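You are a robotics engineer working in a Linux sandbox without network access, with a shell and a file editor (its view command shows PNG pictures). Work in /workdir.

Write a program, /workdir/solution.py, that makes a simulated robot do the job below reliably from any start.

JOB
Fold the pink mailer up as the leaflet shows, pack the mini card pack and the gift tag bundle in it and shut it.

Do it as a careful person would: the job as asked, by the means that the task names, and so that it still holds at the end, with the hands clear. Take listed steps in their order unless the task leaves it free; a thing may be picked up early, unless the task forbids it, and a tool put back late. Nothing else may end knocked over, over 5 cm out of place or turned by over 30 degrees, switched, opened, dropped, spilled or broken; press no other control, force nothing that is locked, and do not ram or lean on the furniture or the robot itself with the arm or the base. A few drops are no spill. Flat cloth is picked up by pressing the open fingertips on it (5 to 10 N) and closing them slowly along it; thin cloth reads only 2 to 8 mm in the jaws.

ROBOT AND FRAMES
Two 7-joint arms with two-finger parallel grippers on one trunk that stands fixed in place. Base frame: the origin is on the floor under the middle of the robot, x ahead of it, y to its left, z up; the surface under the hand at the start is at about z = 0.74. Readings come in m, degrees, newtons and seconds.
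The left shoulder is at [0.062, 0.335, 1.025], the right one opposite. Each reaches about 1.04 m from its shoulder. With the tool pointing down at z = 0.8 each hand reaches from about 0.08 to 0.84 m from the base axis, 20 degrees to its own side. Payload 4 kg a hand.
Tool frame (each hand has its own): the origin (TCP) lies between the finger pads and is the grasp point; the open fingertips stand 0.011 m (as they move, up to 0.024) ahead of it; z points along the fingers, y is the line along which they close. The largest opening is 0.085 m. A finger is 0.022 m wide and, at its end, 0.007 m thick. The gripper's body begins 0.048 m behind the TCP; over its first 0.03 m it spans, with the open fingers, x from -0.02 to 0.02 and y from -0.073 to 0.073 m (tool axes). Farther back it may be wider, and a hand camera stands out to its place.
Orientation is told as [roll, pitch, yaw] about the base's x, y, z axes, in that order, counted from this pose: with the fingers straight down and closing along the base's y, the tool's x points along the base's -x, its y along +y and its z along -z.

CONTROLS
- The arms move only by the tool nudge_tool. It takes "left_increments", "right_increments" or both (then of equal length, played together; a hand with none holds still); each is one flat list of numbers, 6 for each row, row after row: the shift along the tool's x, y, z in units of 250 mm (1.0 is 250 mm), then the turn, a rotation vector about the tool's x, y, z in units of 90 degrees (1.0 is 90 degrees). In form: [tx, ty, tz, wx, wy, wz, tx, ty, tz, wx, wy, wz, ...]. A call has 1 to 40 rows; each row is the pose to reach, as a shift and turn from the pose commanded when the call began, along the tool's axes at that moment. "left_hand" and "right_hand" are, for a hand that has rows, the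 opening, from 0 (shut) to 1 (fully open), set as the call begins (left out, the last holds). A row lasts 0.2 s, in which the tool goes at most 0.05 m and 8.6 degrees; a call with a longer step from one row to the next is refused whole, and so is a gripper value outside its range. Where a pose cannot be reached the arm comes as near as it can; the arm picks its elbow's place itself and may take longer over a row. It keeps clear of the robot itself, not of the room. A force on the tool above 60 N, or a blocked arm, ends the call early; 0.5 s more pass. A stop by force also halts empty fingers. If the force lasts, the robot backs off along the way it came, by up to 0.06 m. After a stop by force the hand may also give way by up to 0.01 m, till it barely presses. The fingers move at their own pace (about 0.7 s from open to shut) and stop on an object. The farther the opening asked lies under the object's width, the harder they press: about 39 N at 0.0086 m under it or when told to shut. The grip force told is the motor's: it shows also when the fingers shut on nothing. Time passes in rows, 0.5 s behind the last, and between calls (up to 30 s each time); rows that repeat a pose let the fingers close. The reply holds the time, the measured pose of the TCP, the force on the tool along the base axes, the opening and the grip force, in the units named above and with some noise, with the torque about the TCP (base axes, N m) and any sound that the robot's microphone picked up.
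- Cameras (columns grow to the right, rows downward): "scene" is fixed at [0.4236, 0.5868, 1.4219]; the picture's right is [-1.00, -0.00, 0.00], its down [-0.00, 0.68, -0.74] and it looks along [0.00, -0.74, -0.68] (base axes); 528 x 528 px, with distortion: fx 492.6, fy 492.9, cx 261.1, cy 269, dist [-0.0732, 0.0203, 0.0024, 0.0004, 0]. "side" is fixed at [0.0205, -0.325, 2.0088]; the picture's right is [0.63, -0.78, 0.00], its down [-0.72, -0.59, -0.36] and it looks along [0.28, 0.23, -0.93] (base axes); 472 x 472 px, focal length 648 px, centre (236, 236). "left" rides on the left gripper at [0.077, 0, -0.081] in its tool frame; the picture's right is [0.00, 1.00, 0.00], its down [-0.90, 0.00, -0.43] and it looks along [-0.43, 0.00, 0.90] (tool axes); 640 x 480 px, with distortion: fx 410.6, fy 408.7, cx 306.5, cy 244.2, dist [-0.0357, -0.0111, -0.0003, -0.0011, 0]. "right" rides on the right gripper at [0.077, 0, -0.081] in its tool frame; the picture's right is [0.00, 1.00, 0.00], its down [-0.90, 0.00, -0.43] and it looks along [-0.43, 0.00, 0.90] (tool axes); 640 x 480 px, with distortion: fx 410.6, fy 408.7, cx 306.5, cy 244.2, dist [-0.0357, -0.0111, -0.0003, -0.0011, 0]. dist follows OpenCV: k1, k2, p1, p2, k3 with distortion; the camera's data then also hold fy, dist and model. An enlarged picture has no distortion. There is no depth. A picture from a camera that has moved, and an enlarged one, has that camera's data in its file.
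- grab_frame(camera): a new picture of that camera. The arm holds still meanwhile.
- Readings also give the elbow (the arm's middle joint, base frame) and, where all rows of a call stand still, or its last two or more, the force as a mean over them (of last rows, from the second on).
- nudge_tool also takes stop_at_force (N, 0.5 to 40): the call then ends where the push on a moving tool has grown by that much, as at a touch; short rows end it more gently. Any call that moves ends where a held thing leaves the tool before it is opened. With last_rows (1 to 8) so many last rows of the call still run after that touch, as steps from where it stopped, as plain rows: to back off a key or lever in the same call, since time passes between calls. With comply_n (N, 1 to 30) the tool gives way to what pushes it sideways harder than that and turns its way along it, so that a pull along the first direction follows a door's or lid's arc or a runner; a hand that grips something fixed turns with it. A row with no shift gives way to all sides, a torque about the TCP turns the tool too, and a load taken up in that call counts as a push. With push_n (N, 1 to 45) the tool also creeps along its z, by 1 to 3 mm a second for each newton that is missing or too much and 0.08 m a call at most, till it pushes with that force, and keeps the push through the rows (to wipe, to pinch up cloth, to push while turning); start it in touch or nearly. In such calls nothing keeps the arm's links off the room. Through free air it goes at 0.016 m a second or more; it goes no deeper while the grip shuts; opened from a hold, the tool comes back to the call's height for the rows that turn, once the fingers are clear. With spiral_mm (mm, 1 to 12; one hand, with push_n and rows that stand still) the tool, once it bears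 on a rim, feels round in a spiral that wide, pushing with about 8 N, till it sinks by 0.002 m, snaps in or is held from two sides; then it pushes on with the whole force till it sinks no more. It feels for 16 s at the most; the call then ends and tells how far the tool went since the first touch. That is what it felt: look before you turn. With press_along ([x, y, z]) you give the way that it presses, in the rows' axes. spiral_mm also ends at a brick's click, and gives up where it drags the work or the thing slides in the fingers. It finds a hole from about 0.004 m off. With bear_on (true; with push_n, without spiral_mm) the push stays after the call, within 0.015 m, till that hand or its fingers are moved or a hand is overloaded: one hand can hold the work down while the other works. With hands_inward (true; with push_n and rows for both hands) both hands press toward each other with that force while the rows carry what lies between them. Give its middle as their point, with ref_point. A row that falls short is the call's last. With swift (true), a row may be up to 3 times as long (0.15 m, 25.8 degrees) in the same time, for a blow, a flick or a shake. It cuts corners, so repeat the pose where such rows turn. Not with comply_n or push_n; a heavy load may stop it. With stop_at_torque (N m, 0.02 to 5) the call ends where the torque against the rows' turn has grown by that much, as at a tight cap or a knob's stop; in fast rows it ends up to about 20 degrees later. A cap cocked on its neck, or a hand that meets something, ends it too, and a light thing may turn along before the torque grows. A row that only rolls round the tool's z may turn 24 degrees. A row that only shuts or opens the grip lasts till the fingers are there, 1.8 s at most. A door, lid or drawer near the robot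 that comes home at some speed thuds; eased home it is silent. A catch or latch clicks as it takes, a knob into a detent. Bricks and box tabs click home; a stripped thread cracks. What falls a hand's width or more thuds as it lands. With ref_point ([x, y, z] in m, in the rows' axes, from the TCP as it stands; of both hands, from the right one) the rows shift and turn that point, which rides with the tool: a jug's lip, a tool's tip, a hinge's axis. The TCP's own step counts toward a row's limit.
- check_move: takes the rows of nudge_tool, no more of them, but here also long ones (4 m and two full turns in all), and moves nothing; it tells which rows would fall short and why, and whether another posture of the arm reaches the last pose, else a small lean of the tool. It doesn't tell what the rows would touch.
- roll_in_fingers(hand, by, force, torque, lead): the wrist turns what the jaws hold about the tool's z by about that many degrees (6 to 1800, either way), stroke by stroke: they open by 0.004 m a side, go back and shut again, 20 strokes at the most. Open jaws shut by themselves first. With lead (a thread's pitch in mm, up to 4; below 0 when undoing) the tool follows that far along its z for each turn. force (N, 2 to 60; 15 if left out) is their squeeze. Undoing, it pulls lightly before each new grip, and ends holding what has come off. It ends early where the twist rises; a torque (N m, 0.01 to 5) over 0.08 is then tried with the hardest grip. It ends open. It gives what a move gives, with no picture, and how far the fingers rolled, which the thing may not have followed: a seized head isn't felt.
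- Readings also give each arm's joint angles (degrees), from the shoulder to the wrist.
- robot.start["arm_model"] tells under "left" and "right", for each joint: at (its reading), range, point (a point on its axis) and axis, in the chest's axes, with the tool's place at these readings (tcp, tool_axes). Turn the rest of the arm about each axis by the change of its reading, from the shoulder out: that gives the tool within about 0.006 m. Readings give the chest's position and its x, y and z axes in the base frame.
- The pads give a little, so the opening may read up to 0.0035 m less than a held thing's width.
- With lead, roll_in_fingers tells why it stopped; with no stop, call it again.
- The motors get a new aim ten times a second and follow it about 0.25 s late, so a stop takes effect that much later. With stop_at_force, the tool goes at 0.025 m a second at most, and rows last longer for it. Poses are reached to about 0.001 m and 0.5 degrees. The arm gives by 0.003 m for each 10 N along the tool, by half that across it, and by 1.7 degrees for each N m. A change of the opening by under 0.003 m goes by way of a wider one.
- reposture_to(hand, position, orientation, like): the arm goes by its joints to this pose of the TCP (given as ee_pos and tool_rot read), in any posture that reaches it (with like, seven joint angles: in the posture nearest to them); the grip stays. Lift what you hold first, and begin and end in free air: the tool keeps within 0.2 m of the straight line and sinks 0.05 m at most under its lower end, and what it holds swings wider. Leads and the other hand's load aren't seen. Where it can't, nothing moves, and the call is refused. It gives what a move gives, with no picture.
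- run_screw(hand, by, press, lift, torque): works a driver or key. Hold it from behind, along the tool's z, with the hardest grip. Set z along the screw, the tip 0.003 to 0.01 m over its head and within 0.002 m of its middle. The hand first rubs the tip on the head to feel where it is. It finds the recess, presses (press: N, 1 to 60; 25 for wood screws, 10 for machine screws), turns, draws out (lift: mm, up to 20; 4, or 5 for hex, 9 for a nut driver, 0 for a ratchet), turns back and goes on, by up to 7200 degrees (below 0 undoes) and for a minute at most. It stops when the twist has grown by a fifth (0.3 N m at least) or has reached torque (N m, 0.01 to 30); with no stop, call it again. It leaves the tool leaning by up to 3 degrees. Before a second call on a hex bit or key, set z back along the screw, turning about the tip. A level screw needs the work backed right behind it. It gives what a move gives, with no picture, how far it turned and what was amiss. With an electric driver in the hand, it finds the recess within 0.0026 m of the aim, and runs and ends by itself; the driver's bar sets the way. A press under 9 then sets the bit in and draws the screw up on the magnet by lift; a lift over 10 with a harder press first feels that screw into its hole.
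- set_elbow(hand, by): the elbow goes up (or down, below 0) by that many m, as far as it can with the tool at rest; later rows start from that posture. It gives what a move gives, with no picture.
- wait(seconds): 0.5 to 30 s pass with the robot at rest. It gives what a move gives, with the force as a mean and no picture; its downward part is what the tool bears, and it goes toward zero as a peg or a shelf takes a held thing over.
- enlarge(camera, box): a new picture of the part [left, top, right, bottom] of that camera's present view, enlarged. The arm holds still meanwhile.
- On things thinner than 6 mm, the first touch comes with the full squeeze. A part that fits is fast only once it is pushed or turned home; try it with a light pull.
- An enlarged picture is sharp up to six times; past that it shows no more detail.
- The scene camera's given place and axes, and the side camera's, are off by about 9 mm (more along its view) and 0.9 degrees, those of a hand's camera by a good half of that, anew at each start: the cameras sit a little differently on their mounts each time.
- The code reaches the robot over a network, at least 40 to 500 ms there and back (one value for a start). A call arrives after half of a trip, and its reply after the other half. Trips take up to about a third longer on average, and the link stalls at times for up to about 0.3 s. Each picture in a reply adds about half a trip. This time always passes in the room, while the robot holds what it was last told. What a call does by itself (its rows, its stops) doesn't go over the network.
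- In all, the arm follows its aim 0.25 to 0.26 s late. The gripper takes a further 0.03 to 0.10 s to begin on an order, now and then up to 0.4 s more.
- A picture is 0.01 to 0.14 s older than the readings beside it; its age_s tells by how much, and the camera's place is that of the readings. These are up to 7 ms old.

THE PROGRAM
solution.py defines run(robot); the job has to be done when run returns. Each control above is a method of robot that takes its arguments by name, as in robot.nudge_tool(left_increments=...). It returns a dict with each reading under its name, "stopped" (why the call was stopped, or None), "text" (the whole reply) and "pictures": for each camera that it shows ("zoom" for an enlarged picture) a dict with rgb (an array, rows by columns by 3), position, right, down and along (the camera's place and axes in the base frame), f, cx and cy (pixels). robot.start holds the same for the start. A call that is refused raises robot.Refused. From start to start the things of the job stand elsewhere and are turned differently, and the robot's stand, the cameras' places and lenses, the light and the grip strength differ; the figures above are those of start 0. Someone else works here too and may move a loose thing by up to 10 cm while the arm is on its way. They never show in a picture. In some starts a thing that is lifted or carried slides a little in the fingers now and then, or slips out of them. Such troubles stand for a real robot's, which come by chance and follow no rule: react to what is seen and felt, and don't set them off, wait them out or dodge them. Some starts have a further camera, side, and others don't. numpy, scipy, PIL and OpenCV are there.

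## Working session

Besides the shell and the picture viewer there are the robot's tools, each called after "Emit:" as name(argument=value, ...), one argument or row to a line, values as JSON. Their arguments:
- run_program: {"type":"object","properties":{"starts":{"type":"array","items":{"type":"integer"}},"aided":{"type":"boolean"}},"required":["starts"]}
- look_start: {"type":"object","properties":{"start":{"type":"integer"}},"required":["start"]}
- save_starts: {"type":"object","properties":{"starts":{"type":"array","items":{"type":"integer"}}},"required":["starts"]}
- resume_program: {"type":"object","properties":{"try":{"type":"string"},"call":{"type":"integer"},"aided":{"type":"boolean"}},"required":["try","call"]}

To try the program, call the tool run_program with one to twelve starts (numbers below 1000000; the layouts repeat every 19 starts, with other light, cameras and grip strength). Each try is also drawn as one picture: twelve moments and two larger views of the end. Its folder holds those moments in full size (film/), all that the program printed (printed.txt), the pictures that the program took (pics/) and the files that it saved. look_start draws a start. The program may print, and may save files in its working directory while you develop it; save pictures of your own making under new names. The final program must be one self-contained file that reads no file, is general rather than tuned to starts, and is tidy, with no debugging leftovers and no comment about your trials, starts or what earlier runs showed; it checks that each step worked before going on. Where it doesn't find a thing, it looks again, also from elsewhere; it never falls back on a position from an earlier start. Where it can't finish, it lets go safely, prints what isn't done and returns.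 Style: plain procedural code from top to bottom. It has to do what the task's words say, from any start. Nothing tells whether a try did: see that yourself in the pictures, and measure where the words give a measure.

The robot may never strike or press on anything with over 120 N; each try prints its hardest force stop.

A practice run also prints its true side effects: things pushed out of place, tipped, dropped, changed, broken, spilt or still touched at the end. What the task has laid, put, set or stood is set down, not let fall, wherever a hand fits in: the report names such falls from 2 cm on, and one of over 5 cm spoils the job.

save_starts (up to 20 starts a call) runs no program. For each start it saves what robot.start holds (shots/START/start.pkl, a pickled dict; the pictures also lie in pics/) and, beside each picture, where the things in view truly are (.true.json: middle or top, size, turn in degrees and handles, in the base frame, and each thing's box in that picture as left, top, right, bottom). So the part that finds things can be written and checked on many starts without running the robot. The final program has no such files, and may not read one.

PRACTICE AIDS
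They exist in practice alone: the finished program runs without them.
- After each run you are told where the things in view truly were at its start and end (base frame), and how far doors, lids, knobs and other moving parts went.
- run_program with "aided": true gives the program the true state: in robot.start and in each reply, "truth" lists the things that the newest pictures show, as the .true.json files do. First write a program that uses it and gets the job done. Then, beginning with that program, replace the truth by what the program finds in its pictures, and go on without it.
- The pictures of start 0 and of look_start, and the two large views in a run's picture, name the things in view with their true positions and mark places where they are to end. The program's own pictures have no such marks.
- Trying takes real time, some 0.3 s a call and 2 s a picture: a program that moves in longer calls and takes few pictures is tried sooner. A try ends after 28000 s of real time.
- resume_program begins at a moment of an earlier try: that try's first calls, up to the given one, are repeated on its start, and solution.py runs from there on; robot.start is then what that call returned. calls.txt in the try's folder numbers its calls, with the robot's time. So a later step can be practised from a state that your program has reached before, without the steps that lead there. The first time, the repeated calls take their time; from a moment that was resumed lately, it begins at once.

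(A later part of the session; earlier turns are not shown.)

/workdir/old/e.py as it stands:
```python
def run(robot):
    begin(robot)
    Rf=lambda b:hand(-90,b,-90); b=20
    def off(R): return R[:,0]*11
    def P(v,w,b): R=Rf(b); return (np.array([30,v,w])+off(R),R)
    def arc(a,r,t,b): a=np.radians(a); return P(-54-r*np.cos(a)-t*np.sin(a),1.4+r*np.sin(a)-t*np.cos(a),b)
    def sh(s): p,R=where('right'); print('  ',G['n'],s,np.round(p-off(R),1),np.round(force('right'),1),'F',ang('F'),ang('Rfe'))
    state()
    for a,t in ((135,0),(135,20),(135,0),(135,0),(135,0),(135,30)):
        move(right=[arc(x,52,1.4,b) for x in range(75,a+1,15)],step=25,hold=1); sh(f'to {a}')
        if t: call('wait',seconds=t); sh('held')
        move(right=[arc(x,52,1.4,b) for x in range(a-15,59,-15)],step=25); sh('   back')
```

```bash
cd /workdir && cat c_find.py
```

```text
# ---------------------------------------------------------------- finding things

READY = [-22, 16, -42, 92, 12, 76, 156]
LOOKOUT = np.array([175, 35, 185, 12, 22, 14.0])


def get_ready(hands=HANDS):
    """Bring hands high above the table, each to its own side and in the posture that the job starts from."""
    table_frame()
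    low = [hand for hand in hands if aim(hand)[2] < 230]
    if low:
        move({hand: [np.r_[aim(hand)[:2], 290, aim(hand)[3:]]] for hand in low})
    waiting = list(hands)
    for hand in list(hands) * 2:
        if hand in waiting and reposture(hand, np.array([230, 430, 290, 0, 0, 0.0]), READY):
            waiting.remove(hand)
    if waiting:
        raise Failed("the arms could not take their starting posture")


def survey():
    """Find the mailer, the items and the leaflet; where one is missed, look from elsewhere."""
    views, S["foot"] = [], None
    for spots in ([(230, 430, 290, 0, 0, 20), (150, 500, 290, 0, 0, 0)],
                  [(400, 450, 290, 40, 0, 20), (400, 560, 290, 40, 0, 0)],
                  [(130, 380, 290, 0, 0, 25), (130, 620, 290, 0, 0, 0)]):
        for spot in spots:
            move({hand: [spot] for hand in HANDS}, gaps={hand: 85 for hand in HANDS}, rest=1)
            views += [look(hand) for hand in HANDS]
        box, _, edges = fit_box(views[-4:], search_box(views[-4:], S["box"], {}, 240, 177), {})
        if edges < 80:
            continue
        S["box"], S["foot"] = box, leaflet_foot(views, box)
        for name, item in ITEMS.items():
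            found = [place for place in (find_item(view, item, box[2]) for view in views) if place is not None]
            if found:
                S["items"][name] = max(found, key=lambda place: place[4])
        if S["foot"] and len(S["items"]) == len(ITEMS):
            return
    raise Failed("the mailer, the leaflet or an item was not found")


def locate(hands, free=(), skip=(), pose=LOOKOUT):
    """Look at the mailer with these hands and bring its place and the free folds up to date."""
    for lift in (0, 60, 120):
        move({hand: [shifted(pose, 0, 0, lift)] for hand in hands}, gaps={hand: 85 for hand in hands}, rest=1)
        views = [look(hand) for hand in hands]
        box, folds = S["box"], dict(S["folds"])
        for reach in (12, 128):
            box = search_box(views, box, folds, reach, reach // 12 * 6)
            for name in free:
                expected = S["folds"].get(name, 0)
                folds[name] = min(np.arange(-24, 125, 4.0), key=lambda angle: abs(angle - expected) / 40000
                                  + mismatch(views, box, {**folds, name: angle}))
            box, folds, edges = fit_box(views, box, folds, free, skip)
            if edges > 40 and mismatch(views, box, folds) < 0.15:
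                S["box"], S["folds"] = box, folds
                use_frame(box)
                return views
    raise Failed("the mailer was lost from sight")


def feel_height(hand, point):
    """The height at which the shut fingers touch something, coming down on a point."""
    move({hand: [(point[0], point[1], point[2] + 40, 0, 0, 0), (point[0], point[1], point[2] + 14, 0, 0, 0)]}, gaps={hand: 0})
    move({hand: [shifted(aim(hand), 0, 0, -30)]}, step=2, stop_at_force=3)
    height = where(hand)[2]
    let_up(hand, 40)
    return height


def calibrate():
    """Find the table's height by touch, and the cameras' mounts from views all round the flat mailer."""
    use_frame(S["box"])
    S["box"][2] += feel_height("right", (120, 0, CARD)) - CARD
    for attempt in range(3):
        use_frame(S["box"])
        views = []
        for hand in HANDS:
            move({hand: [(210, 50, 240, 20, 0, 5)], OTHER[hand]: [(270, 20, 240, 20, 0, 0)]}, gaps={hand: 85}, rest=1)
            views.append(look(hand))
            for pose in (LOOKOUT, (-30, 10, 220, 0, 0, 10), (0, 150, 170, 90, 0, 0), (70, 30, 220, 180, 0, 0)):
                move({hand: [pose]}, rest=1)
                views.append(look(hand))
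            move({hand: [(270, 20, 240, 20, 0, 0)]})
        S["box"] = fit_box(views, search_box(views, S["box"], {}, 112, 30), {}, mounts=HANDS, spans=(30, 20, 10, 5, 3, 3))[0]
        if max(mismatch([view], S["box"], {}) for view in views) < 0.05:
            use_frame(S["box"])
            return
        S["mount"] = {hand: np.zeros(6) for hand in HANDS}
    raise Failed("the views of the mailer did not agree")


# ---------------------------------------------------------------- the items

def hand_for(name):
    return "left" if S["items"][name][1] > 0 else "right"


def grip_twist(hand, yaw):
    """The twist at which the jaws close across an item."""
    return (-SIDE[hand] * yaw - 25) % 180 + 25


def pick(name):
    """Grip an item from above and lift it just clear; returns the hand."""
    item = ITEMS[name]
    for attempt in range(6):
        table_frame()
        hand, place = hand_for(name), S["items"][name]
        above = over(hand, place, 125, grip_twist(hand, place[3]))
        move({hand: [np.r_[aim(hand)[:2], max(aim(hand)[2], 125), aim(hand)[3:]], above]}, gaps={hand: 85}, rest=1)
        seen = find_item(look(hand), item, S["box"][2])
        if seen is None or seen[4] < 0.7:
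            seek(name)
            continue
        S["items"][name] = seen
        twist = above[3] + wrap(grip_twist(hand, seen[3]) - above[3], 180)
        if np.linalg.norm(seen[:2] - place[:2]) > 25 or abs(twist - above[3]) > 15:
            continue
        grip = at(over(hand, seen, 8)[:3], twist, x=-10)
        move({hand: [shifted(grip, 0, 0, 22)]}, gaps={hand: item["width"] + 26})
        if move({hand: [grip]}, step=6, stop_at_force=8):
            move({}, gaps={hand: item["width"] - 8}, rest=2)
            S["carrying"] = True
            if move({hand: [shifted(grip, 0, 0, 12)]}, step=10) and holds(hand, name):
                return hand
        let_go(hand, name)
    raise Failed("the %s could not be picked up" % name)


def holds(hand, name):
    return abs(width(hand) - ITEMS[name]["width"] + 1) < 4


def let_go(hand, name, margin=20, way=(0, 0, 60)):
    S["carrying"] = False
    move({}, gaps={hand: ITEMS[name]["width"] + margin}, rest=1)
    move({hand: [shifted(aim(hand), *way)]}, step=25)


def seek(name):
    """Look for an item round where it was last seen, then over the whole table."""
    last = S["items"][name]
    for point in (last, last[:2] - [70, 0], (420, 330), (420, -330), (420, 100), (420, -100), (560, 280), (560, -280)):
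        table_frame()
        hand = "left" if point[1] > 0 else "right"
        move({hand: [np.r_[aim(hand)[:2], 260, aim(hand)[3:]], over(hand, point, 260, 30, 0, 12)]}, gaps={hand: 85}, rest=1)
        seen = find_item(look(hand), ITEMS[name], S["box"][2])
        if seen is not None:
            S["items"][name] = seen
            return
        move({hand: [over(hand, (420, -300 * SIDE[hand]), 260, 30)]})
    raise Failed("the %s was not found" % name)


def clear_the_middle():
    """Set the items far enough aside for the mailer to be turned and folded."""
    for name in ITEMS:
        for attempt in range(4):
            place = S["items"][name]
            if abs(place[1]) > 345:
                break
            hand = pick(name)
            goal = np.array([min(S["items"][name][0], S["foot"] - 150), -385 * SIDE[hand]])
            here = aim(hand)
            there = over(hand, goal, here[2], here[3])
            if move({hand: [there]}, step=30) and holds(hand, name):
                move({hand: [shifted(there, 0, 0, -20)]}, step=5, stop_at_force=4)
                S["items"][name][:2] = goal
                let_go(hand, name)
            else:
                let_go(hand, name)
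                seek(name)
        else:
            raise Failed("the %s could not be set aside" % name)


# ---------------------------------------------------------------- moving the mailer

def on_card(box, points, margin=12):
    """Whether all these points lie well inside the panels that are flat on the table."""
    flat = [corners(panel) for panel in panels(np.zeros(4), S["folds"]).values()]
    mask = np.zeros((600, 600), np.uint8)
    for outline in flat:
        if outline[:, 2].max() < 5:
            cv2.fillConvexPoly(mask, np.int32(outline[:, :2] + 300), 1)
    mask = cv2.erode(cv2.morphologyEx(mask, cv2.MORPH_CLOSE, np.ones((7, 7))), np.ones((2 * margin + 1,) * 2))
    return sample(mask, (points - box[:2]) @ turn(W, box[3])[:2, :2] + 300).min() > 0


def drag(pivot, shift, angle):
    """Press both hands on the mailer and draw it along; it follows them only in part."""
    box = S["box"]
    centre = box[:2] + turn(W, box[3])[:2, :2] @ pivot
    times = np.linspace(0, 1, 9)

    def spots(radius, phase, lead, share):
        return np.array([[centre + (t * share - lead) * shift
                          + turn(W, phase + angle * (t * share - 0.5))[:2, :2] @ [0, -SIDE[hand] * radius]
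                          for t in times] for hand in HANDS])

    plans = [(radius, phase, lead) for radius in range(170, 60, -10) for phase in (0, 10, -10, 20, -20) for lead in (0.2, 0)]
    plan = next((plan for plan in plans if on_card(box, spots(*plan, 0.5).reshape(-1, 2))), plans[-1])
    paths = dict(zip(HANDS, spots(*plan, 1)))
    table_frame()
    move({hand: [over(hand, paths[hand][0], height, 20) for height in (60, 9)] for hand in HANDS}, gaps={hand: 0 for hand in HANDS})
    move({hand: [aim(hand)] for hand in HANDS}, rest=6, push_n=10)
    move({hand: [over(hand, point, aim(hand)[2], 20) for point in paths[hand][1:]] for hand in HANDS}, step=12, push_n=10)
    move({hand: [shifted(where(hand), 0, 0, 40)] for hand in HANDS}, step=20)
    S["box"] = np.array([0, 0, box[2], box[3] + angle / 2])
    S["box"][:2] = centre + shift * 0.66 - turn(W, S["box"][3])[:2, :2] @ pivot


def square_up():
    """Turn and slide the flat mailer till its lid points away from the robot, short of the leaflet."""
    pivot = np.array([0, 60.0])
    outline = np.vstack([corners(panel)[:, :2] for panel in panels(np.zeros(4), {}).values()]) - pivot
    for stroke in range(16):
        box = S["box"]
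        centre = box[:2] + turn(W, box[3])[:2, :2] @ pivot
        error = wrap(-90 - box[3])
        angle = np.clip(error, -40, 40)
        ahead = np.array([outline @ turn(W, box[3] + t * angle)[0, :2] for t in (0.33, 0.67, 1)])
        shift = np.array([min(510, S["foot"] - 20 - ahead.max()), 0]) - centre
        if abs(error) < 3 and abs(shift[0]) < 10 and abs(shift[1]) < 20:
            return
        if np.linalg.norm(shift) > 55:
            angle = 0
        drag(pivot, shift / max(0.66, np.linalg.norm(shift) / 150), angle * 2)
        centre = S["box"][:2] + turn(W, S["box"][3])[:2, :2] @ pivot
        move({hand: [over(hand, centre - [0, 130 * SIDE[hand]], 250, 20, 0, 12)] for hand in HANDS},
             gaps={hand: 85 for hand in HANDS}, rest=1)
        views = [look(hand) for hand in HANDS]
        S["box"] = fit_box(views, search_box(views, S["box"], {}, 128, 42), {})[0]
    raise Failed("the mailer could not be turned to face the robot")
```

```bash
cd /workdir && cat c_ops.py; cat e.py; cat dev.py; cat off.py; cat lg
```

```text
# ---------------------------------------------------------------- folding

def hold_down(hand, pose, newtons):
    """Press the card on the table with the shut fingers, from just above."""
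    move({hand: [shifted(pose, 0, 0, 3)]}, step=20)
    move({hand: [aim(hand)]}, rest=7, press=-W, push_n=newtons, comply_n=2)


def let_up(hand, height=25):
    move({hand: [shifted(where(hand), 0, 0, height)]}, step=15)


def pry(hand, edge, inward, twist, touch, radius, newtons, angles):
    """Bend a flat panel up: press a fingertip's side against its edge and lift it by friction."""
    lean = 6 * inward[:2]
    start = at(edge - 0.7 * W, twist, *lean, *touch)
    move({hand: [shifted(start, *(5 * W - 5 * inward))]}, step=25)
    move({hand: [shifted(start, *(-5 * inward)), shifted(start, *(inward * newtons / 2.4))]}, step=3)
    move({hand: [aim(hand)]}, rest=1, press=inward, push_n=newtons)
    for last in angles:
        first = np.degrees(np.arcsin((where(hand)[2] - start[2] - 0.2 * max(0, force(hand)[2])) / radius))
        here = aim(hand)
        arc = [radius * (inward * (cos(first) - cos(a)) + W * (sin(a) - sin(first)))
               for a in np.linspace(first, last, 3)[1:]]
        middle = (first + last) / 2
        move({hand: [shifted(here, *point) for point in arc]}, step=8,
             press=inward * cos(middle) - W * sin(middle), push_n=newtons)


def crease(hand, direction, newtons):
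    """Keep a fold pressed long enough for the card to take it."""
    move({hand: [aim(hand)]}, rest=9, press=direction, push_n=newtons)
    call("wait", seconds=8); show()


def behind(u, radius, angle, twist, out, back):
    """Fingertips on the outer face of the back wall or lid, with the wall at this angle."""
    return at((u, 54 + radius * cos(angle) + 1.4 * sin(angle), 1.4 + radius * sin(angle) - 1.4 * cos(angle)),
              twist, out, back, x=-11)


def before(u, radius, angle, back):
    """Fingertips on the outer face of the front wall, with the wall at this angle."""
    return at((u, -54 - radius * cos(angle) - 1.4 * sin(angle), 1.4 + radius * sin(angle) - 1.4 * cos(angle)),
              0, 0, back, x=-11)


def start_front_wall():
    on_base = at((-25, 35, 6.3), 0, 30)
    move({"left": [shifted(on_base, 0, 0, 30)], "right": [at((28, -120, 25), 0, 0, 6, x=-11)]},
         gaps={"left": 0, "right": 0})
    hold_down("left", on_base, 34)
    pry("right", np.array([28, -113, 0.0]), V, 0, (-11, 0), 59, 12, (10, 21, 33))
    move({"right": [shifted(aim("right"), 0, -24, -6)]}, step=10)
    let_up("left", 35)


def raise_back_wall():
    on_wall, on_base = at((10, -96, 6.3), 0, 15), at((45, -22, 6.3), 0, 25)
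    move({"right": [at((200, 40, 100), 135), at((160, 178, 50), 270, 40, x=-11)],
          "left": [shifted(on_wall, 60, 0, 80), shifted(on_wall, 0, 0, 30)]}, gaps={"left": 0, "right": 0})
    move({"left": [shifted(on_wall, 0, 0, 14)]})
    move({"left": [shifted(on_wall, 0, 0, -5)]}, step=5)
    move({"right": [at((140, 178, 19), 270, 45, x=-11), at((116, 178, 20), 270, 45, x=-11)]}, step=15)
    move({"right": [at((98, 172, 52), 270, 58, x=-11)]}, step=15)
    move({"right": [at((70, 162, 75), 258, 70, 8, x=-11)]}, step=15)
    move({"left": [shifted(on_wall, 0, 0, 28), shifted(on_base, 0, 0, 28)]}, step=20)
    hold_down("left", on_base, 25)
    path = [behind(70, 125, 50, 228, 72, 24), behind(68, 120, 70, 200, 60, 24), behind(65, 115, 90, 180, 50, 15)]
    for p in path: move({"right": [p]}, step=20)
    move({"right": [behind(68, 120, 70, 190, 55, 18), behind(72, 125, 47, 200, 68, 25)]}, step=20)
    let_up("left")
    move({"left": [shifted(on_base, 110, -10, 70)]})
    S["folds"]["back"] = 47


def overfold_back_wall():
    on_side = at((180, -10, 6.3), 0, 20)
    move({"left": [shifted(on_side, 0, 0, 25)]}, gaps={"left": 0})
    hold_down("left", on_side, 34)
    move({"right": [behind(68, 120, 70, 190, 55, 18), behind(65, 110, 92, 180, 48, 15),
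                    behind(60, 75, 115, 180, 35, 5), behind(50, 54, 128, 180, 25, 0), behind(50, 52, 139, 180, 25, 0)]}, step=20)
    crease("right", -sin(18) * V - cos(18) * W, 21)
    move({"right": [behind(50, 54, 132, 180, 25, 0), behind(55, 60, 115, 180, 30, 8), behind(62, 90, 95, 180, 42, 14), behind(65, 110, 72, 180, 50, 18)]}, step=20)
    let_up("left")
    move({"right": [at((200, 110, 110), 180, 40, 10), at((240, 20, 160), 90, 15)]})
    S["folds"]["back"] = 73


def raise_front_wall():
    on_base = at((60, 22, 8.5), 0, 52, -4)
    move({"left": [shifted(on_base, 110, -25, 60), shifted(on_base, 60, -15, 25), shifted(on_base, 0, 0, 12)],
          "right": [at((120, -110, 80), 0), at((35, -125, 25), 0, 0, -20, x=-11)]}, gaps={"left": 0, "right": 0})
    hold_down("left", on_base, 25)
    move({"right": [at((35, -123, 8.3), 0, 0, -20, x=-11), at((35, -108, 8.3), 0, 0, -20, x=-11)]}, step=8)
    move({"right": [before(35, 52, a, -20) for a in (20, 35, 50, 65, 80, 95, 110, 125, 138)]}, step=15)
    crease("right", sin(18) * V - cos(18) * W, 20)
    move({"right": [before(35, 52, a, -20) for a in (135, 120, 100, 80, 60)]}, step=20)
    move({"right": [at((80, -110, 70), 0, 0, -14), at((160, -60, 130), 5, 10)]})
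    S["folds"].update({"front": 85, **{hand + end: -20 for hand in HANDS for end in (" front ear", " back ear")}})


def on_ear(end, angle, out, back, height=15):
    """Fingertips on the outer face of the front (end -1) or back (end 1) ear, with the ear at this angle."""
    reach = 1.4 + 11 * abs(cos(angle)) + 5 * abs(sin(angle))
    return np.array([85 + 32 * cos(angle) + reach * sin(angle), end * (57 - 32 * sin(angle) + reach * cos(angle)),
                     height, 0, out, back])


def fold_ears(hand):
    front = [on_ear(-1, *row) for row in ((-45, 0, -14), (0, 0, -14), (30, 10, -11), (60, 25, -5), (90, 35, 0),
                                          (125, 38, 2), (150, 40, 4), (172, 40, 5))]
    back = [on_ear(1, *row, 19) for row in ((-45, 58, 18), (0, 58, 18), (30, 58, 10), (60, 58, 0), (90, 58, -8),
                                            (125, 58, -14), (155, 57, -19), (180, 57, -20))]
    move({hand: [shifted(front[0], 45, 0, 90), shifted(front[0], 0, -10, 50), front[0]]}, gaps={hand: 0})
    move({hand: front[1:]}, step=20)
    move({hand: [front[6], front[5], front[4], shifted(front[4], 35, 10, 5), shifted(back[3], 55, 0, 10),
                 shifted(back[0], 55, 0, 10), back[0]]}, step=35)
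    move({hand: back[1:]}, step=20)
    move({hand: [back[6], back[5], back[4], shifted(back[4], 45, -10, 10), (180, 0, 80, 0, 35, 0)]}, step=30)
    S["folds"].update({hand + " front ear": 90, hand + " back ear": 90})


def grip_front_wall(hand):
    grip = np.array([40, -55.8, 36, 90, 25, -3.0])
    move({hand: [np.array([140, -30, 105, 30, 25, -5]), shifted(grip, 25, 0, 55)]}, gaps={hand: 44})
    move({hand: [grip]}, step=25)
    move({}, gaps={hand: 0}, rest=2)


def leave_front_wall(hand):
    move({}, gaps={hand: 30})
    move({hand: [shifted(aim(hand), 25, 0, 55), np.array([170, -40, 105, 30, 20, -5])]})


def straighten_back_wall():
    move({"left": [(185, 30, 90, 0, 50, 10), (170, 108, 105, 0, 52, 24), (105, 108, 110, 0, 52, 24)]}, gaps={"left": 0})
    move({"left": [np.array([105, 58, 110, 0, 52, 24])]}, step=15)
    move({"left": [np.array([110, 85, 110, 0, 52, 24]), np.array([180, 80, 105, 0, 45, 15]), np.array([215, 30, 120, 5, 20, 5])]})
    S["folds"]["back"] = 87


def raise_side(hand):
    move({hand: [at((225, 0, 60), 0, 0, y=7), at((222, 0, 25), 0, -6, y=7)]}, gaps={hand: 0})
    pry(hand, np.array([211.3, 0, 0.0]), -U, 0, (0, 7), 61, 8, (12, 28, 44, 58))
    move({hand: [shifted(aim(hand), 20, 0, -8), at((225, 0, 25), 0, 15, y=7), at((222, 0, 11), 0, 30, y=7)]}, step=15)


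def roll_side(hand):
    under = lambda angle, out, gap, r=90: at((88.3 + r * cos(angle) + 3 * sin(angle), 0, 1.4 + r * sin(angle)), 0, out, -angle / 11, y=gap / 2 + 7)
    move({hand: [at((200, 0, 12), 0, 35, y=7), under(15, 35, 0), under(30, 35, 0), under(45, 35, 0), under(60, 30, 0, 86)]}, step=20)
    move({hand: [under(62, 28, 44, 86)]}, gaps={hand: 44})
    spiral = [at((u, 0, w), 0, out, -8, y=22) for u, w, out in
              ((87, 83, 18), (76, 81, 18), (67, 76, 18), (60, 66, 18), (56, 55, 15), (55, 42, 10), (58, 29, 5), (63, 20, 0))]
    move({hand: [under(75, 22, 44, 84)] + spiral}, step=10)
    move({}, gaps={hand: 0}, rest=1)
    move({}, gaps={hand: 26})
    top = np.array([85, 0, 70, 0, 0, -8.0])
    move({hand: [shifted(top, 0, 0, 3)]}, step=25)
    move({hand: [top]}, gaps={hand: 0})
    move({hand: [aim(hand)]}, rest=12, press=-W, push_n=22, comply_n=2)
    let_up(hand, 20)
    move({hand: [(190, -20, 120, 0, 25, 0)]})
    S["folds"].update({hand + part: 90 for part in (" outer", " top", " inner")})


def grip_lid(hand):
    grip = np.array([62, 55, 98, 90, 85, 0.0])
    move({hand: [np.array([190, 0, 120, 45, 40, 0]), shifted(grip, 90, 0, 8)]}, gaps={hand: 60})
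    move({hand: [grip]}, step=30)
    move({}, gaps={hand: 0}, rest=2)


def on_tuck(u, lid, tuck, back, x=-11):
    """Fingertips on the outer face of the tuck flap, with the lid and the flap at these angles."""
    both = lid + tuck
    return at((u, 55 - 104.5 * sin(lid) - 37 * sin(both) + 1.4 * cos(both),
               60.4 + 104.5 * cos(lid) + 37 * cos(both) + 1.4 * sin(both)), 0, 0, back, x=x)


def fold_tuck(hand):
    path = [on_tuck(0, 0, angle, 0, x) for angle, x in ((0, 11), (30, 11), (60, 11), (90, 0), (108, -11))]
    move({hand: [np.array([120, -10, 200, 0, 0, 0]), shifted(path[0], 50, -30, 40), shifted(path[0], 0, 18, 35), shifted(path[0], 0, 18)]}, gaps={hand: 0})
    move({hand: path}, step=15); show()
    move({hand: [path[-2], shifted(path[-3], 0, 5, 20)]}, step=20)
    move({hand: [(170, 0, 215, 0, 20, 0)]})
    S["folds"]["tuck"] = 53


def on_wing(angle, out, back):
    reach = 1.4 + 11 * abs(cos(angle)) + 2 * abs(sin(angle))
    return np.array([77 + 34 * cos(angle) + reach * sin(angle), 55 - 34 * sin(angle) + reach * cos(angle), 120, 0, out, back])


def fold_wing(hand):
    path = [on_wing(*row) for row in ((-30, 72, 10), (0, 72, 10), (30, 72, 5), (60, 72, 0), (90, 72, -5), (125, 72, -12),
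                                      (150, 72, -18), (170, 72, -18))]
    move({hand: [np.array([175, 0, 150, 0, 50, 0]), shifted(path[0], 60, 10), path[0]]}, gaps={hand: 0})
    move({hand: path[1:]}, step=15)
    call("wait", seconds=3); show()
    move({hand: [path[6], path[5], path[4], shifted(path[4], 50, -10), (190, 10, 160, 5, 45, 5)]}, step=25)
    S["folds"][hand + " wing"] = 92


def hold_side_wall(hand, newtons):
    top = at((86, 0, 61.8), 0, 70, 0, y=-7)
    move({hand: [shifted(top, 70, 0, 40), shifted(top, 45, 0, 20), shifted(top, 0, 0, 10)]}, gaps={hand: 0})
    hold_down(hand, top, newtons)


def astride(lid, tuck, back):
    """The near finger of the open hand on the tuck flap; the far one is then behind the lid."""
    both = lid + tuck
    return at((-10, 54 - 104.5 * sin(lid) - 36 * sin(both) + 1.4 * cos(both),
               60.4 + 104.5 * cos(lid) + 36 * cos(both) + 1.4 * sin(both)), 90, 0, back, y=-30)


def close_lid(hand):
    path = [astride(*row) for row in ((0, 52, 24), (0, 85, 24), (10, 100, 24), (20, 105, 26), (30, 106, 25), (45, 108, 10),
                                      (60, 108, -5), (66, 108, -11))]
    move({hand: [np.array([150, -10, 200, 30, 30, 0]), shifted(path[0], 50, -10, 25, 0, 0, -12), shifted(path[0], 0, 0, 10)]}, gaps={hand: 59})
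    move({hand: path}, step=12); state('side' if S['side'] else 'scene')
    move({hand: [at((-10, -47, 66.5), 90, 0, -4, y=-30)]}, step=5); state('side' if S['side'] else 'scene')
    move({hand: [at((-10, -10, 70.5), 90, 0, -4, y=33), at((-10, -30, 68), 90, 0, -4, y=33)]}, gaps={hand: 66}, step=10); state('side' if S['side'] else 'scene')
    move({hand: [at((-10, -36, 63), 90, 0, -4, y=33)]}, step=10)
    move({hand: [aim(hand)]}, rest=8, press=-W, push_n=10); state('side' if S['side'] else 'scene')
    let_up(hand, 70)
    S["folds"].update(lid=90, tuck=90)


def put_in(name, place):
    """Carry an item into the open box and set it down this far to its hand's side of the middle."""
    hand = pick(name)
    use_frame(S["box"])
    above = np.array([place, -7, 92, 0, -12, 0])
    if aim(hand)[0] > 200:
        move({hand: [(190, -7, aim(hand)[2], 0, 0, 0)]}, step=30)
    move({hand: [np.r_[aim(hand)[:2], 92, aim(hand)[3:]], above]}, step=30)
    move({hand: [shifted(above, 0, 0, -85)]}, step=5, stop_at_force=4); show('down',[hand])
    let_go(hand, name, 9, (0, 0, 80))
    move({hand: [(40, -25, 150, 0, 0, 0)]}, gaps={hand: 85}, rest=1)
    seen = find_item(look(hand), ITEMS[name], S["box"][2] + CARD); log('in box', seen is not None and (turn(W,S['box'][3]).T@(seen[:3]-S['box'][:3])).round(1), seen, T.get(name))
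    move({hand: [(170, -10, 170, 10, 15, 0)]})
LID=("lid","tuck","left wing","right wing")
EARS=tuple(h+e for h in HANDS for e in (" front ear"," back ear"))
def side(h): return (h+" outer",h+" top",h+" inner")
def run(robot):
    start(robot)
    get_ready(); survey(); clear_the_middle(); get_ready(); square_up(); get_ready(); calibrate(); locate(HANDS)
    start_front_wall(); S["folds"]["front"]=16; locate(HANDS,["front"])
    raise_back_wall(); locate(["left"],["back","front"],LID)
    overfold_back_wall(); get_ready(); use_frame(S["box"]); locate(HANDS,["back","front"],LID)
    for i in range(4):
        if S["box"][0]>425: break
        drag(np.zeros(2),(np.array([450,0])-S["box"][:2])/0.66,2*wrap(-90-S["box"][3])); use_frame(S["box"]); locate(HANDS,["back","front"],LID)
    raise_front_wall(); locate(["right"],["back","front"],LID+EARS)
    fold_ears("right"); locate(["right"],["back","front","right front ear","right back ear"],LID+EARS)
    grip_front_wall("right"); let_up("left",10); move({"left":[(170,-10,70,0,30,0)]}); locate(["left"],["back","front"],LID+EARS)
    fold_ears("left"); straighten_back_wall(); locate(["left"],["back","front","left front ear","left back ear"],LID+EARS)
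    raise_side("left"); roll_side("left"); leave_front_wall("right"); locate(HANDS,["back","front"],LID+EARS)
    grip_front_wall("left"); locate(["right"],["back","front"],LID+EARS)
    raise_side("right"); roll_side("right"); leave_front_wall("left"); get_ready(); use_frame(S["box"]); locate(HANDS,["back","front"],LID+EARS)
    move({"left":[(260,0,240,20,0,0)]})
    put_in("gift tag bundle",38); move({"right":[(260,0,240,20,0,0)]}); put_in("mini card pack",34)
    get_ready(); use_frame(S["box"]); locate(HANDS,["back","front"],LID+EARS)
    grip_lid("left"); fold_tuck("right"); fold_wing("right"); locate(["right"],["back","lid","tuck","right wing"],EARS)
    hold_side_wall("right",30); move({},gaps={"left":40}); move({"left":[shifted(aim("left"),100,0,10)]})
    fold_wing("left"); locate(["left"],["back","lid","tuck","left wing"],EARS)
    close_lid("left"); let_up("right",30); move({"left":[(170,0,170,20,20,0)],"right":[(170,0,130,0,45,0)]}); locate(HANDS,["lid"],EARS)

# ---- dev hooks
import pickle
np.set_printoptions(suppress=True,linewidth=200)
LOG=[]; KEPT={}; T={}; TRACE=[]
def log(*a):
    LOG.append(' '.join(str(x) for x in a).replace(', ',' ')); open('log.txt','w').write('\n'.join(LOG)+'\n')
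SH={'front wall':'F','back wall':'B','lid':'lid','tuck flap':'tuck'}
for _s in('left','right'):
    for _a,_b in(('front ear','fe'),('back ear','be'),('outer wall','o'),('wall top','t'),('inner wall','i'),('lid wing','w')): SH[_s+' '+_a]=_s[0].upper()+_b
def note(t):
    if t: T.clear()
    for x in (t['things'] if isinstance(t,dict) else t or []): T[x['name'].replace('pink mailer ','')]=x
def angles(): return {SH[n]:T[n]['now'] for n in SH if n in T}
_call=call
def call(name,**k):
    r=_call(name,**k); S['n']=S.get('n',0)+1; note(r.get('truth'))
    odd=[l for l in r['text'].split('\n') if not any(l.startswith(s) for s in('clock','left_','right_','chest','left joints','right joints'))]
    odd=[o for o in odd if 'as was asked' not in o]
    if odd and name not in('grab_frame','enlarge'): log('   !',S['n'],[o[:48] if o.startswith('stopped in') and 'as was asked' in o else o[:200] for o in odd])
    if name!='nudge_tool': keep()
    return r
def keep():
    KEPT[S['n']]=pickle.dumps({k:v for k,v in S.items() if k not in('robot','reply')}); pickle.dump(KEPT,open('kept.pkl','wb'))
    TRACE.append(dict(n=S['n'],box=S['box'].copy(),folds=dict(S['folds']),mount=dict(S['mount']),T=dict(T),frame=S['frame'].copy(),tool={h:measured(h) for h in HANDS},gap={h:width(h) for h in HANDS},A=angles(),q={h:S['reply'][h+'_joint angles'] for h in HANDS})); pickle.dump(TRACE,open('trace.pkl','wb'))
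_move=move
def move(paths,*a,**k):
    ok=_move(paths,*a,**k); keep()
    if S.get('verbose',False): show('',[h for h in HANDS if h in paths or h in (k.get('gaps') or {})])
    return ok
LAST={}
def show(tag='',hs=HANDS):
    s=f"{S['n']:3d} {S['reply']['clock']:.0f}s {tag}"
    for h in hs:
        p=where(h); s+=f" {h[0].upper()}{np.round(p[:3],1).tolist()}{np.round(p[3:]).astype(int).tolist()} F{np.round(force(h),1).tolist()}"+(f" g{width(h):.0f}" if S['gap'][h] or width(h)>0.5 else '')
    A=angles(); s+=' '+' '.join(f'{n}={v:.0f}' for n,v in A.items() if abs(v-LAST.get(n,0))>0.9); LAST.update({n:v for n,v in A.items() if abs(v-LAST.get(n,0))>0.9})
    log(s)
def state(cam='side'):
    if cam: call('grab_frame',camera=cam)
    s=' '.join(f'{n}={v:.0f}' for n,v in angles().items() if abs(v)>0.9); m=T.get('pink mailer')
    if m: s+=f" | box {np.round(frame_axes('right').T@(np.array(m['centre'])*1000-S['frame'][:3])).tolist()} yaw {m['yaw']} tilt {m['tilt']}"
    log(S['n'],'   STATE',s)
def true_frame(cam='side'):
    import geo_panels
def reframe(cam='side'):
    if cam: call('grab_frame',camera=cam)
    P={'right inner wall':(183.1,0),'left inner wall':(-183.1,0),'right outer wall':(118,0),'left outer wall':(-118,0),'right wall top':(151,0),'left wall top':(-151,0),'back wall':(0,83.5),'lid':(0,165.4),'tuck flap':(0,243.6),'left back ear':(-108.6,82.1),'right back ear':(108.6,82.1),'pink mailer':(0,0),'left lid wing':(-98.6,166),'right lid wing':(98.6,166)}
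    a=[P[k] for k in P if k in T and T[k]['centre'][2]<0.7435]; b=[T[k]['centre'][:2] for k in P if k in T and T[k]['centre'][2]<0.7435]
    Q={'front wall':(0,-54),'back wall':(0,54),'right outer wall':(88.3,0),'left outer wall':(-88.3,0)}
    a+=[Q[k] for k in Q if k in T]; b+=[T[k]['pivot'][:2] for k in Q if k in T]
    a=np.array(a)@[1,1j]; b=np.array(b)@[1000,1000j]
    if len(a)<3: m=T['pink mailer']; S['frame']=np.array([m['centre'][0]*1000,m['centre'][1]*1000,740,m['yaw']])
    else:
        e=((b-b.mean())*np.conj(a-a.mean())).sum(); e/=abs(e); o=b.mean()-e*a.mean(); S['frame']=np.array([o.real,o.imag,740,np.degrees(np.angle(e))])
    log(S['n'],'   frame',S['frame'].round(1).tolist(),len(a)); keep()
def snap(box,cam='scene'): return call('enlarge',camera=cam,box=box)
def start(robot):
    if 'left_ee_pos' not in robot.start: robot.start.update({k:v for k,v in robot.wait(seconds=0.5).items() if k!='pictures'}); extra=1
    else: extra=0
    begin(robot); S['side']='side' in robot.start.get('pictures',{}); S['n']=0; note(robot.start.get('truth'))
    if RESUME: S.update(pickle.loads(RESUME))
    S['n']+=extra

def true_box():
    P={'right inner wall':(183.1,0),'left inner wall':(-183.1,0),'right outer wall':(118,0),'left outer wall':(-118,0),'right wall top':(151,0),'left wall top':(-151,0),'back wall':(0,83.5),'lid':(0,165.4),'tuck flap':(0,243.6),'left back ear':(-108.6,82.1),'right back ear':(108.6,82.1),'pink mailer':(0,0),'left lid wing':(-98.6,166),'right lid wing':(98.6,166)}
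    a=[P[k] for k in P if k in T and T[k]['centre'][2]<0.7425]; b=[T[k]['centre'][:2] for k in P if k in T and T[k]['centre'][2]<0.7425]
    Q={'front wall':(0,-54),'back wall':(0,54),'right outer wall':(88.3,0),'left outer wall':(-88.3,0)}
    a+=[Q[k] for k in Q if k in T]; b+=[T[k]['pivot'][:2] for k in Q if k in T]
    if len(a)<2: return np.full(4,np.nan)
    a=np.array(a)@[1,1j]; b=np.array(b)@[1000,1000j]
    e=((b-b.mean())*np.conj(a-a.mean())).sum(); e/=abs(e); o=b.mean()-e*a.mean(); return np.array([o.real,o.imag,740,np.degrees(np.angle(e))])
def qs(): return ' '.join(h[0]+str(np.round(S['reply'][h+'_joint angles']).astype(int).tolist()) for h in HANDS)
def boxline():
    e=S['box']-true_box(); e[3]=wrap(e[3]); return f"box{S['box'].round(1).tolist()}"+(f" err{e[[0,1,3]].round(1).tolist()}" if T else '')
def traced(name,extra):
    f=globals()[name]
    def g(*a,**k):
        r=f(*a,**k); keep(); log(S['n'],f"{S['reply']['clock']:.0f}s",name,*[np.round(x,0).tolist() if not isinstance(x,(str,tuple,list)) else x if isinstance(x,str) else ''.join(y[0] for y in x) for x in a[:1 if name=='locate' else 3]],extra(r)); return r
    globals()[name]=g
traced('get_ready',lambda r:qs())
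traced('survey',lambda r:f"{boxline()} foot {S['foot']:.0f} {[p.round(1).tolist() for p in S['items'].values()]}")
traced('calibrate',lambda r:f"{boxline()} {[m.round(1).tolist() for m in S['mount'].values()]} {qs()}")
traced('square_up',lambda r:boxline()+' '+qs())
traced('drag',lambda r:f"-> {S['box'].round().tolist()}")
traced('pick',lambda r:f"w{width(r):.1f} {where(r).round().tolist()} {qs()}")
traced('seek',lambda r:str(S['items']))
traced('locate',lambda r:f"{boxline()} mis {mismatch(r,S['box'],S['folds']):.3f} {' '.join(f'{k}={v:.0f}'.replace('left ','L').replace('right ','R').replace(' ear','E') for k,v in S['folds'].items() if v!=90 and v!=-20)} | true "+' '.join(f'{n}={v:.0f}' for n,v in angles().items() if abs(v)>0.9))
for _n in 'start_front_wall raise_back_wall overfold_back_wall raise_front_wall fold_ears grip_front_wall straighten_back_wall raise_side roll_side grip_lid fold_tuck fold_wing hold_side_wall close_lid put_in'.split(): traced(_n,lambda r:qs())
# offline helpers: exec the program parts, rebuild views from a run's folder
import glob,json,pickle,time
exec(''.join(open(f).read() for f in sorted(glob.glob('/workdir/[a-d]_*.py'))))
np.set_printoptions(suppress=True,linewidth=200,precision=2)
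def load(f):
    c=json.load(open(f[:-4]+'.json')); c['rgb']=cv2.imread(f)[...,::-1]; return c
def setup(t):
    S['reply']={}
    for h in HANDS:
        p,R=t['tool'][h]; S['reply'][h+'_ee_pos']=p/1000; S['reply'][h+'_tool_rot']=Rotation.from_matrix(R@np.diag([-1,1,-1])).as_euler('xyz',degrees=True); S['reply'][h+'_gripper_width']=t['gap'][h]/1000
def views_of(d,only=None):
    tr={t['n']:t for t in pickle.load(open(d+'/trace.pkl','rb'))}; out={}
    ns=[int(l.split()[0]) for l in open(d+'/calls.txt') if 'grab_frame' in l or 'enlarge' in l]
    fs=[f for f in sorted(glob.glob(d+'/pics/*.png'),key=lambda f:int(f.split('/')[-1].split('_')[0])) if '/000_' not in f]
    for n,f in zip(ns[::-1],fs[::-1]):
        h=f.split('/')[-1][:-4].split('_')[1]
        if h in HANDS and n in tr and (only is None or n in only):
            setup(tr[n])
            if tr[n].get('mount'): S['mount']=dict(tr[n]['mount'])
            out[n]=make_view(h,load(f),hand_parts(h)[:2]+hand_parts(OTHER[h])); out[n]['t']=tr[n]
    return dict(sorted(out.items()))
def draw(view,box,folds,edges=True,skip=()):
    im=view['rgb'][...,::-1].clip(0,255).astype('u1').copy(); im[~view['seen']]=im[~view['seen']]//2+np.uint8([60,0,0])
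    P=panels(box,folds)
    for p in P.values(): cv2.polylines(im,[(project(view,corners(p))*16).astype('i4')],True,(0,255,255),1,cv2.LINE_AA,4)
    if edges:
        for e in find_edges(view,P,[n for n in P if n not in skip],3): cv2.circle(im,tuple((e[2]*16).astype(int).tolist()),20,(255,0,0),-1,cv2.LINE_AA,4)
    return im
def tile(ims,n=3,f='v/a.png',s=1):
    ims=[cv2.resize(i,None,fx=s,fy=s,interpolation=cv2.INTER_AREA) for i in ims]; ims=ims+[ims[0]*0]*(-len(ims)%n); cv2.imwrite(f,np.vstack([np.hstack(ims[i:i+n]) for i in range(0,len(ims),n)]))
def truebox(K):
    P={'right inner wall':(183.1,0),'left inner wall':(-183.1,0),'right outer wall':(118,0),'left outer wall':(-118,0),'right wall top':(151,0),'left wall top':(-151,0),'back wall':(0,83.5),'lid':(0,165.4),'tuck flap':(0,243.6),'left back ear':(-108.6,82.1),'right back ear':(108.6,82.1),'pink mailer':(0,0),'left lid wing':(-98.6,166),'right lid wing':(98.6,166)}
    a=np.array([P[k] for k in P if k in K])@[1,1j]; b=np.array([K[k]['centre'][:2] for k in P if k in K])@[1000,1000j]
    e=((b-b.mean())*np.conj(a-a.mean())).sum(); e/=abs(e); o=b.mean()-e*a.mean(); return np.array([o.real,o.imag,740,np.degrees(np.angle(e))])
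#!/bin/bash
date +%T; cd /workdir; for d in $(ls -d runs/* | tail -${1:-1}); do echo $d; cat $d/log.txt; done
```

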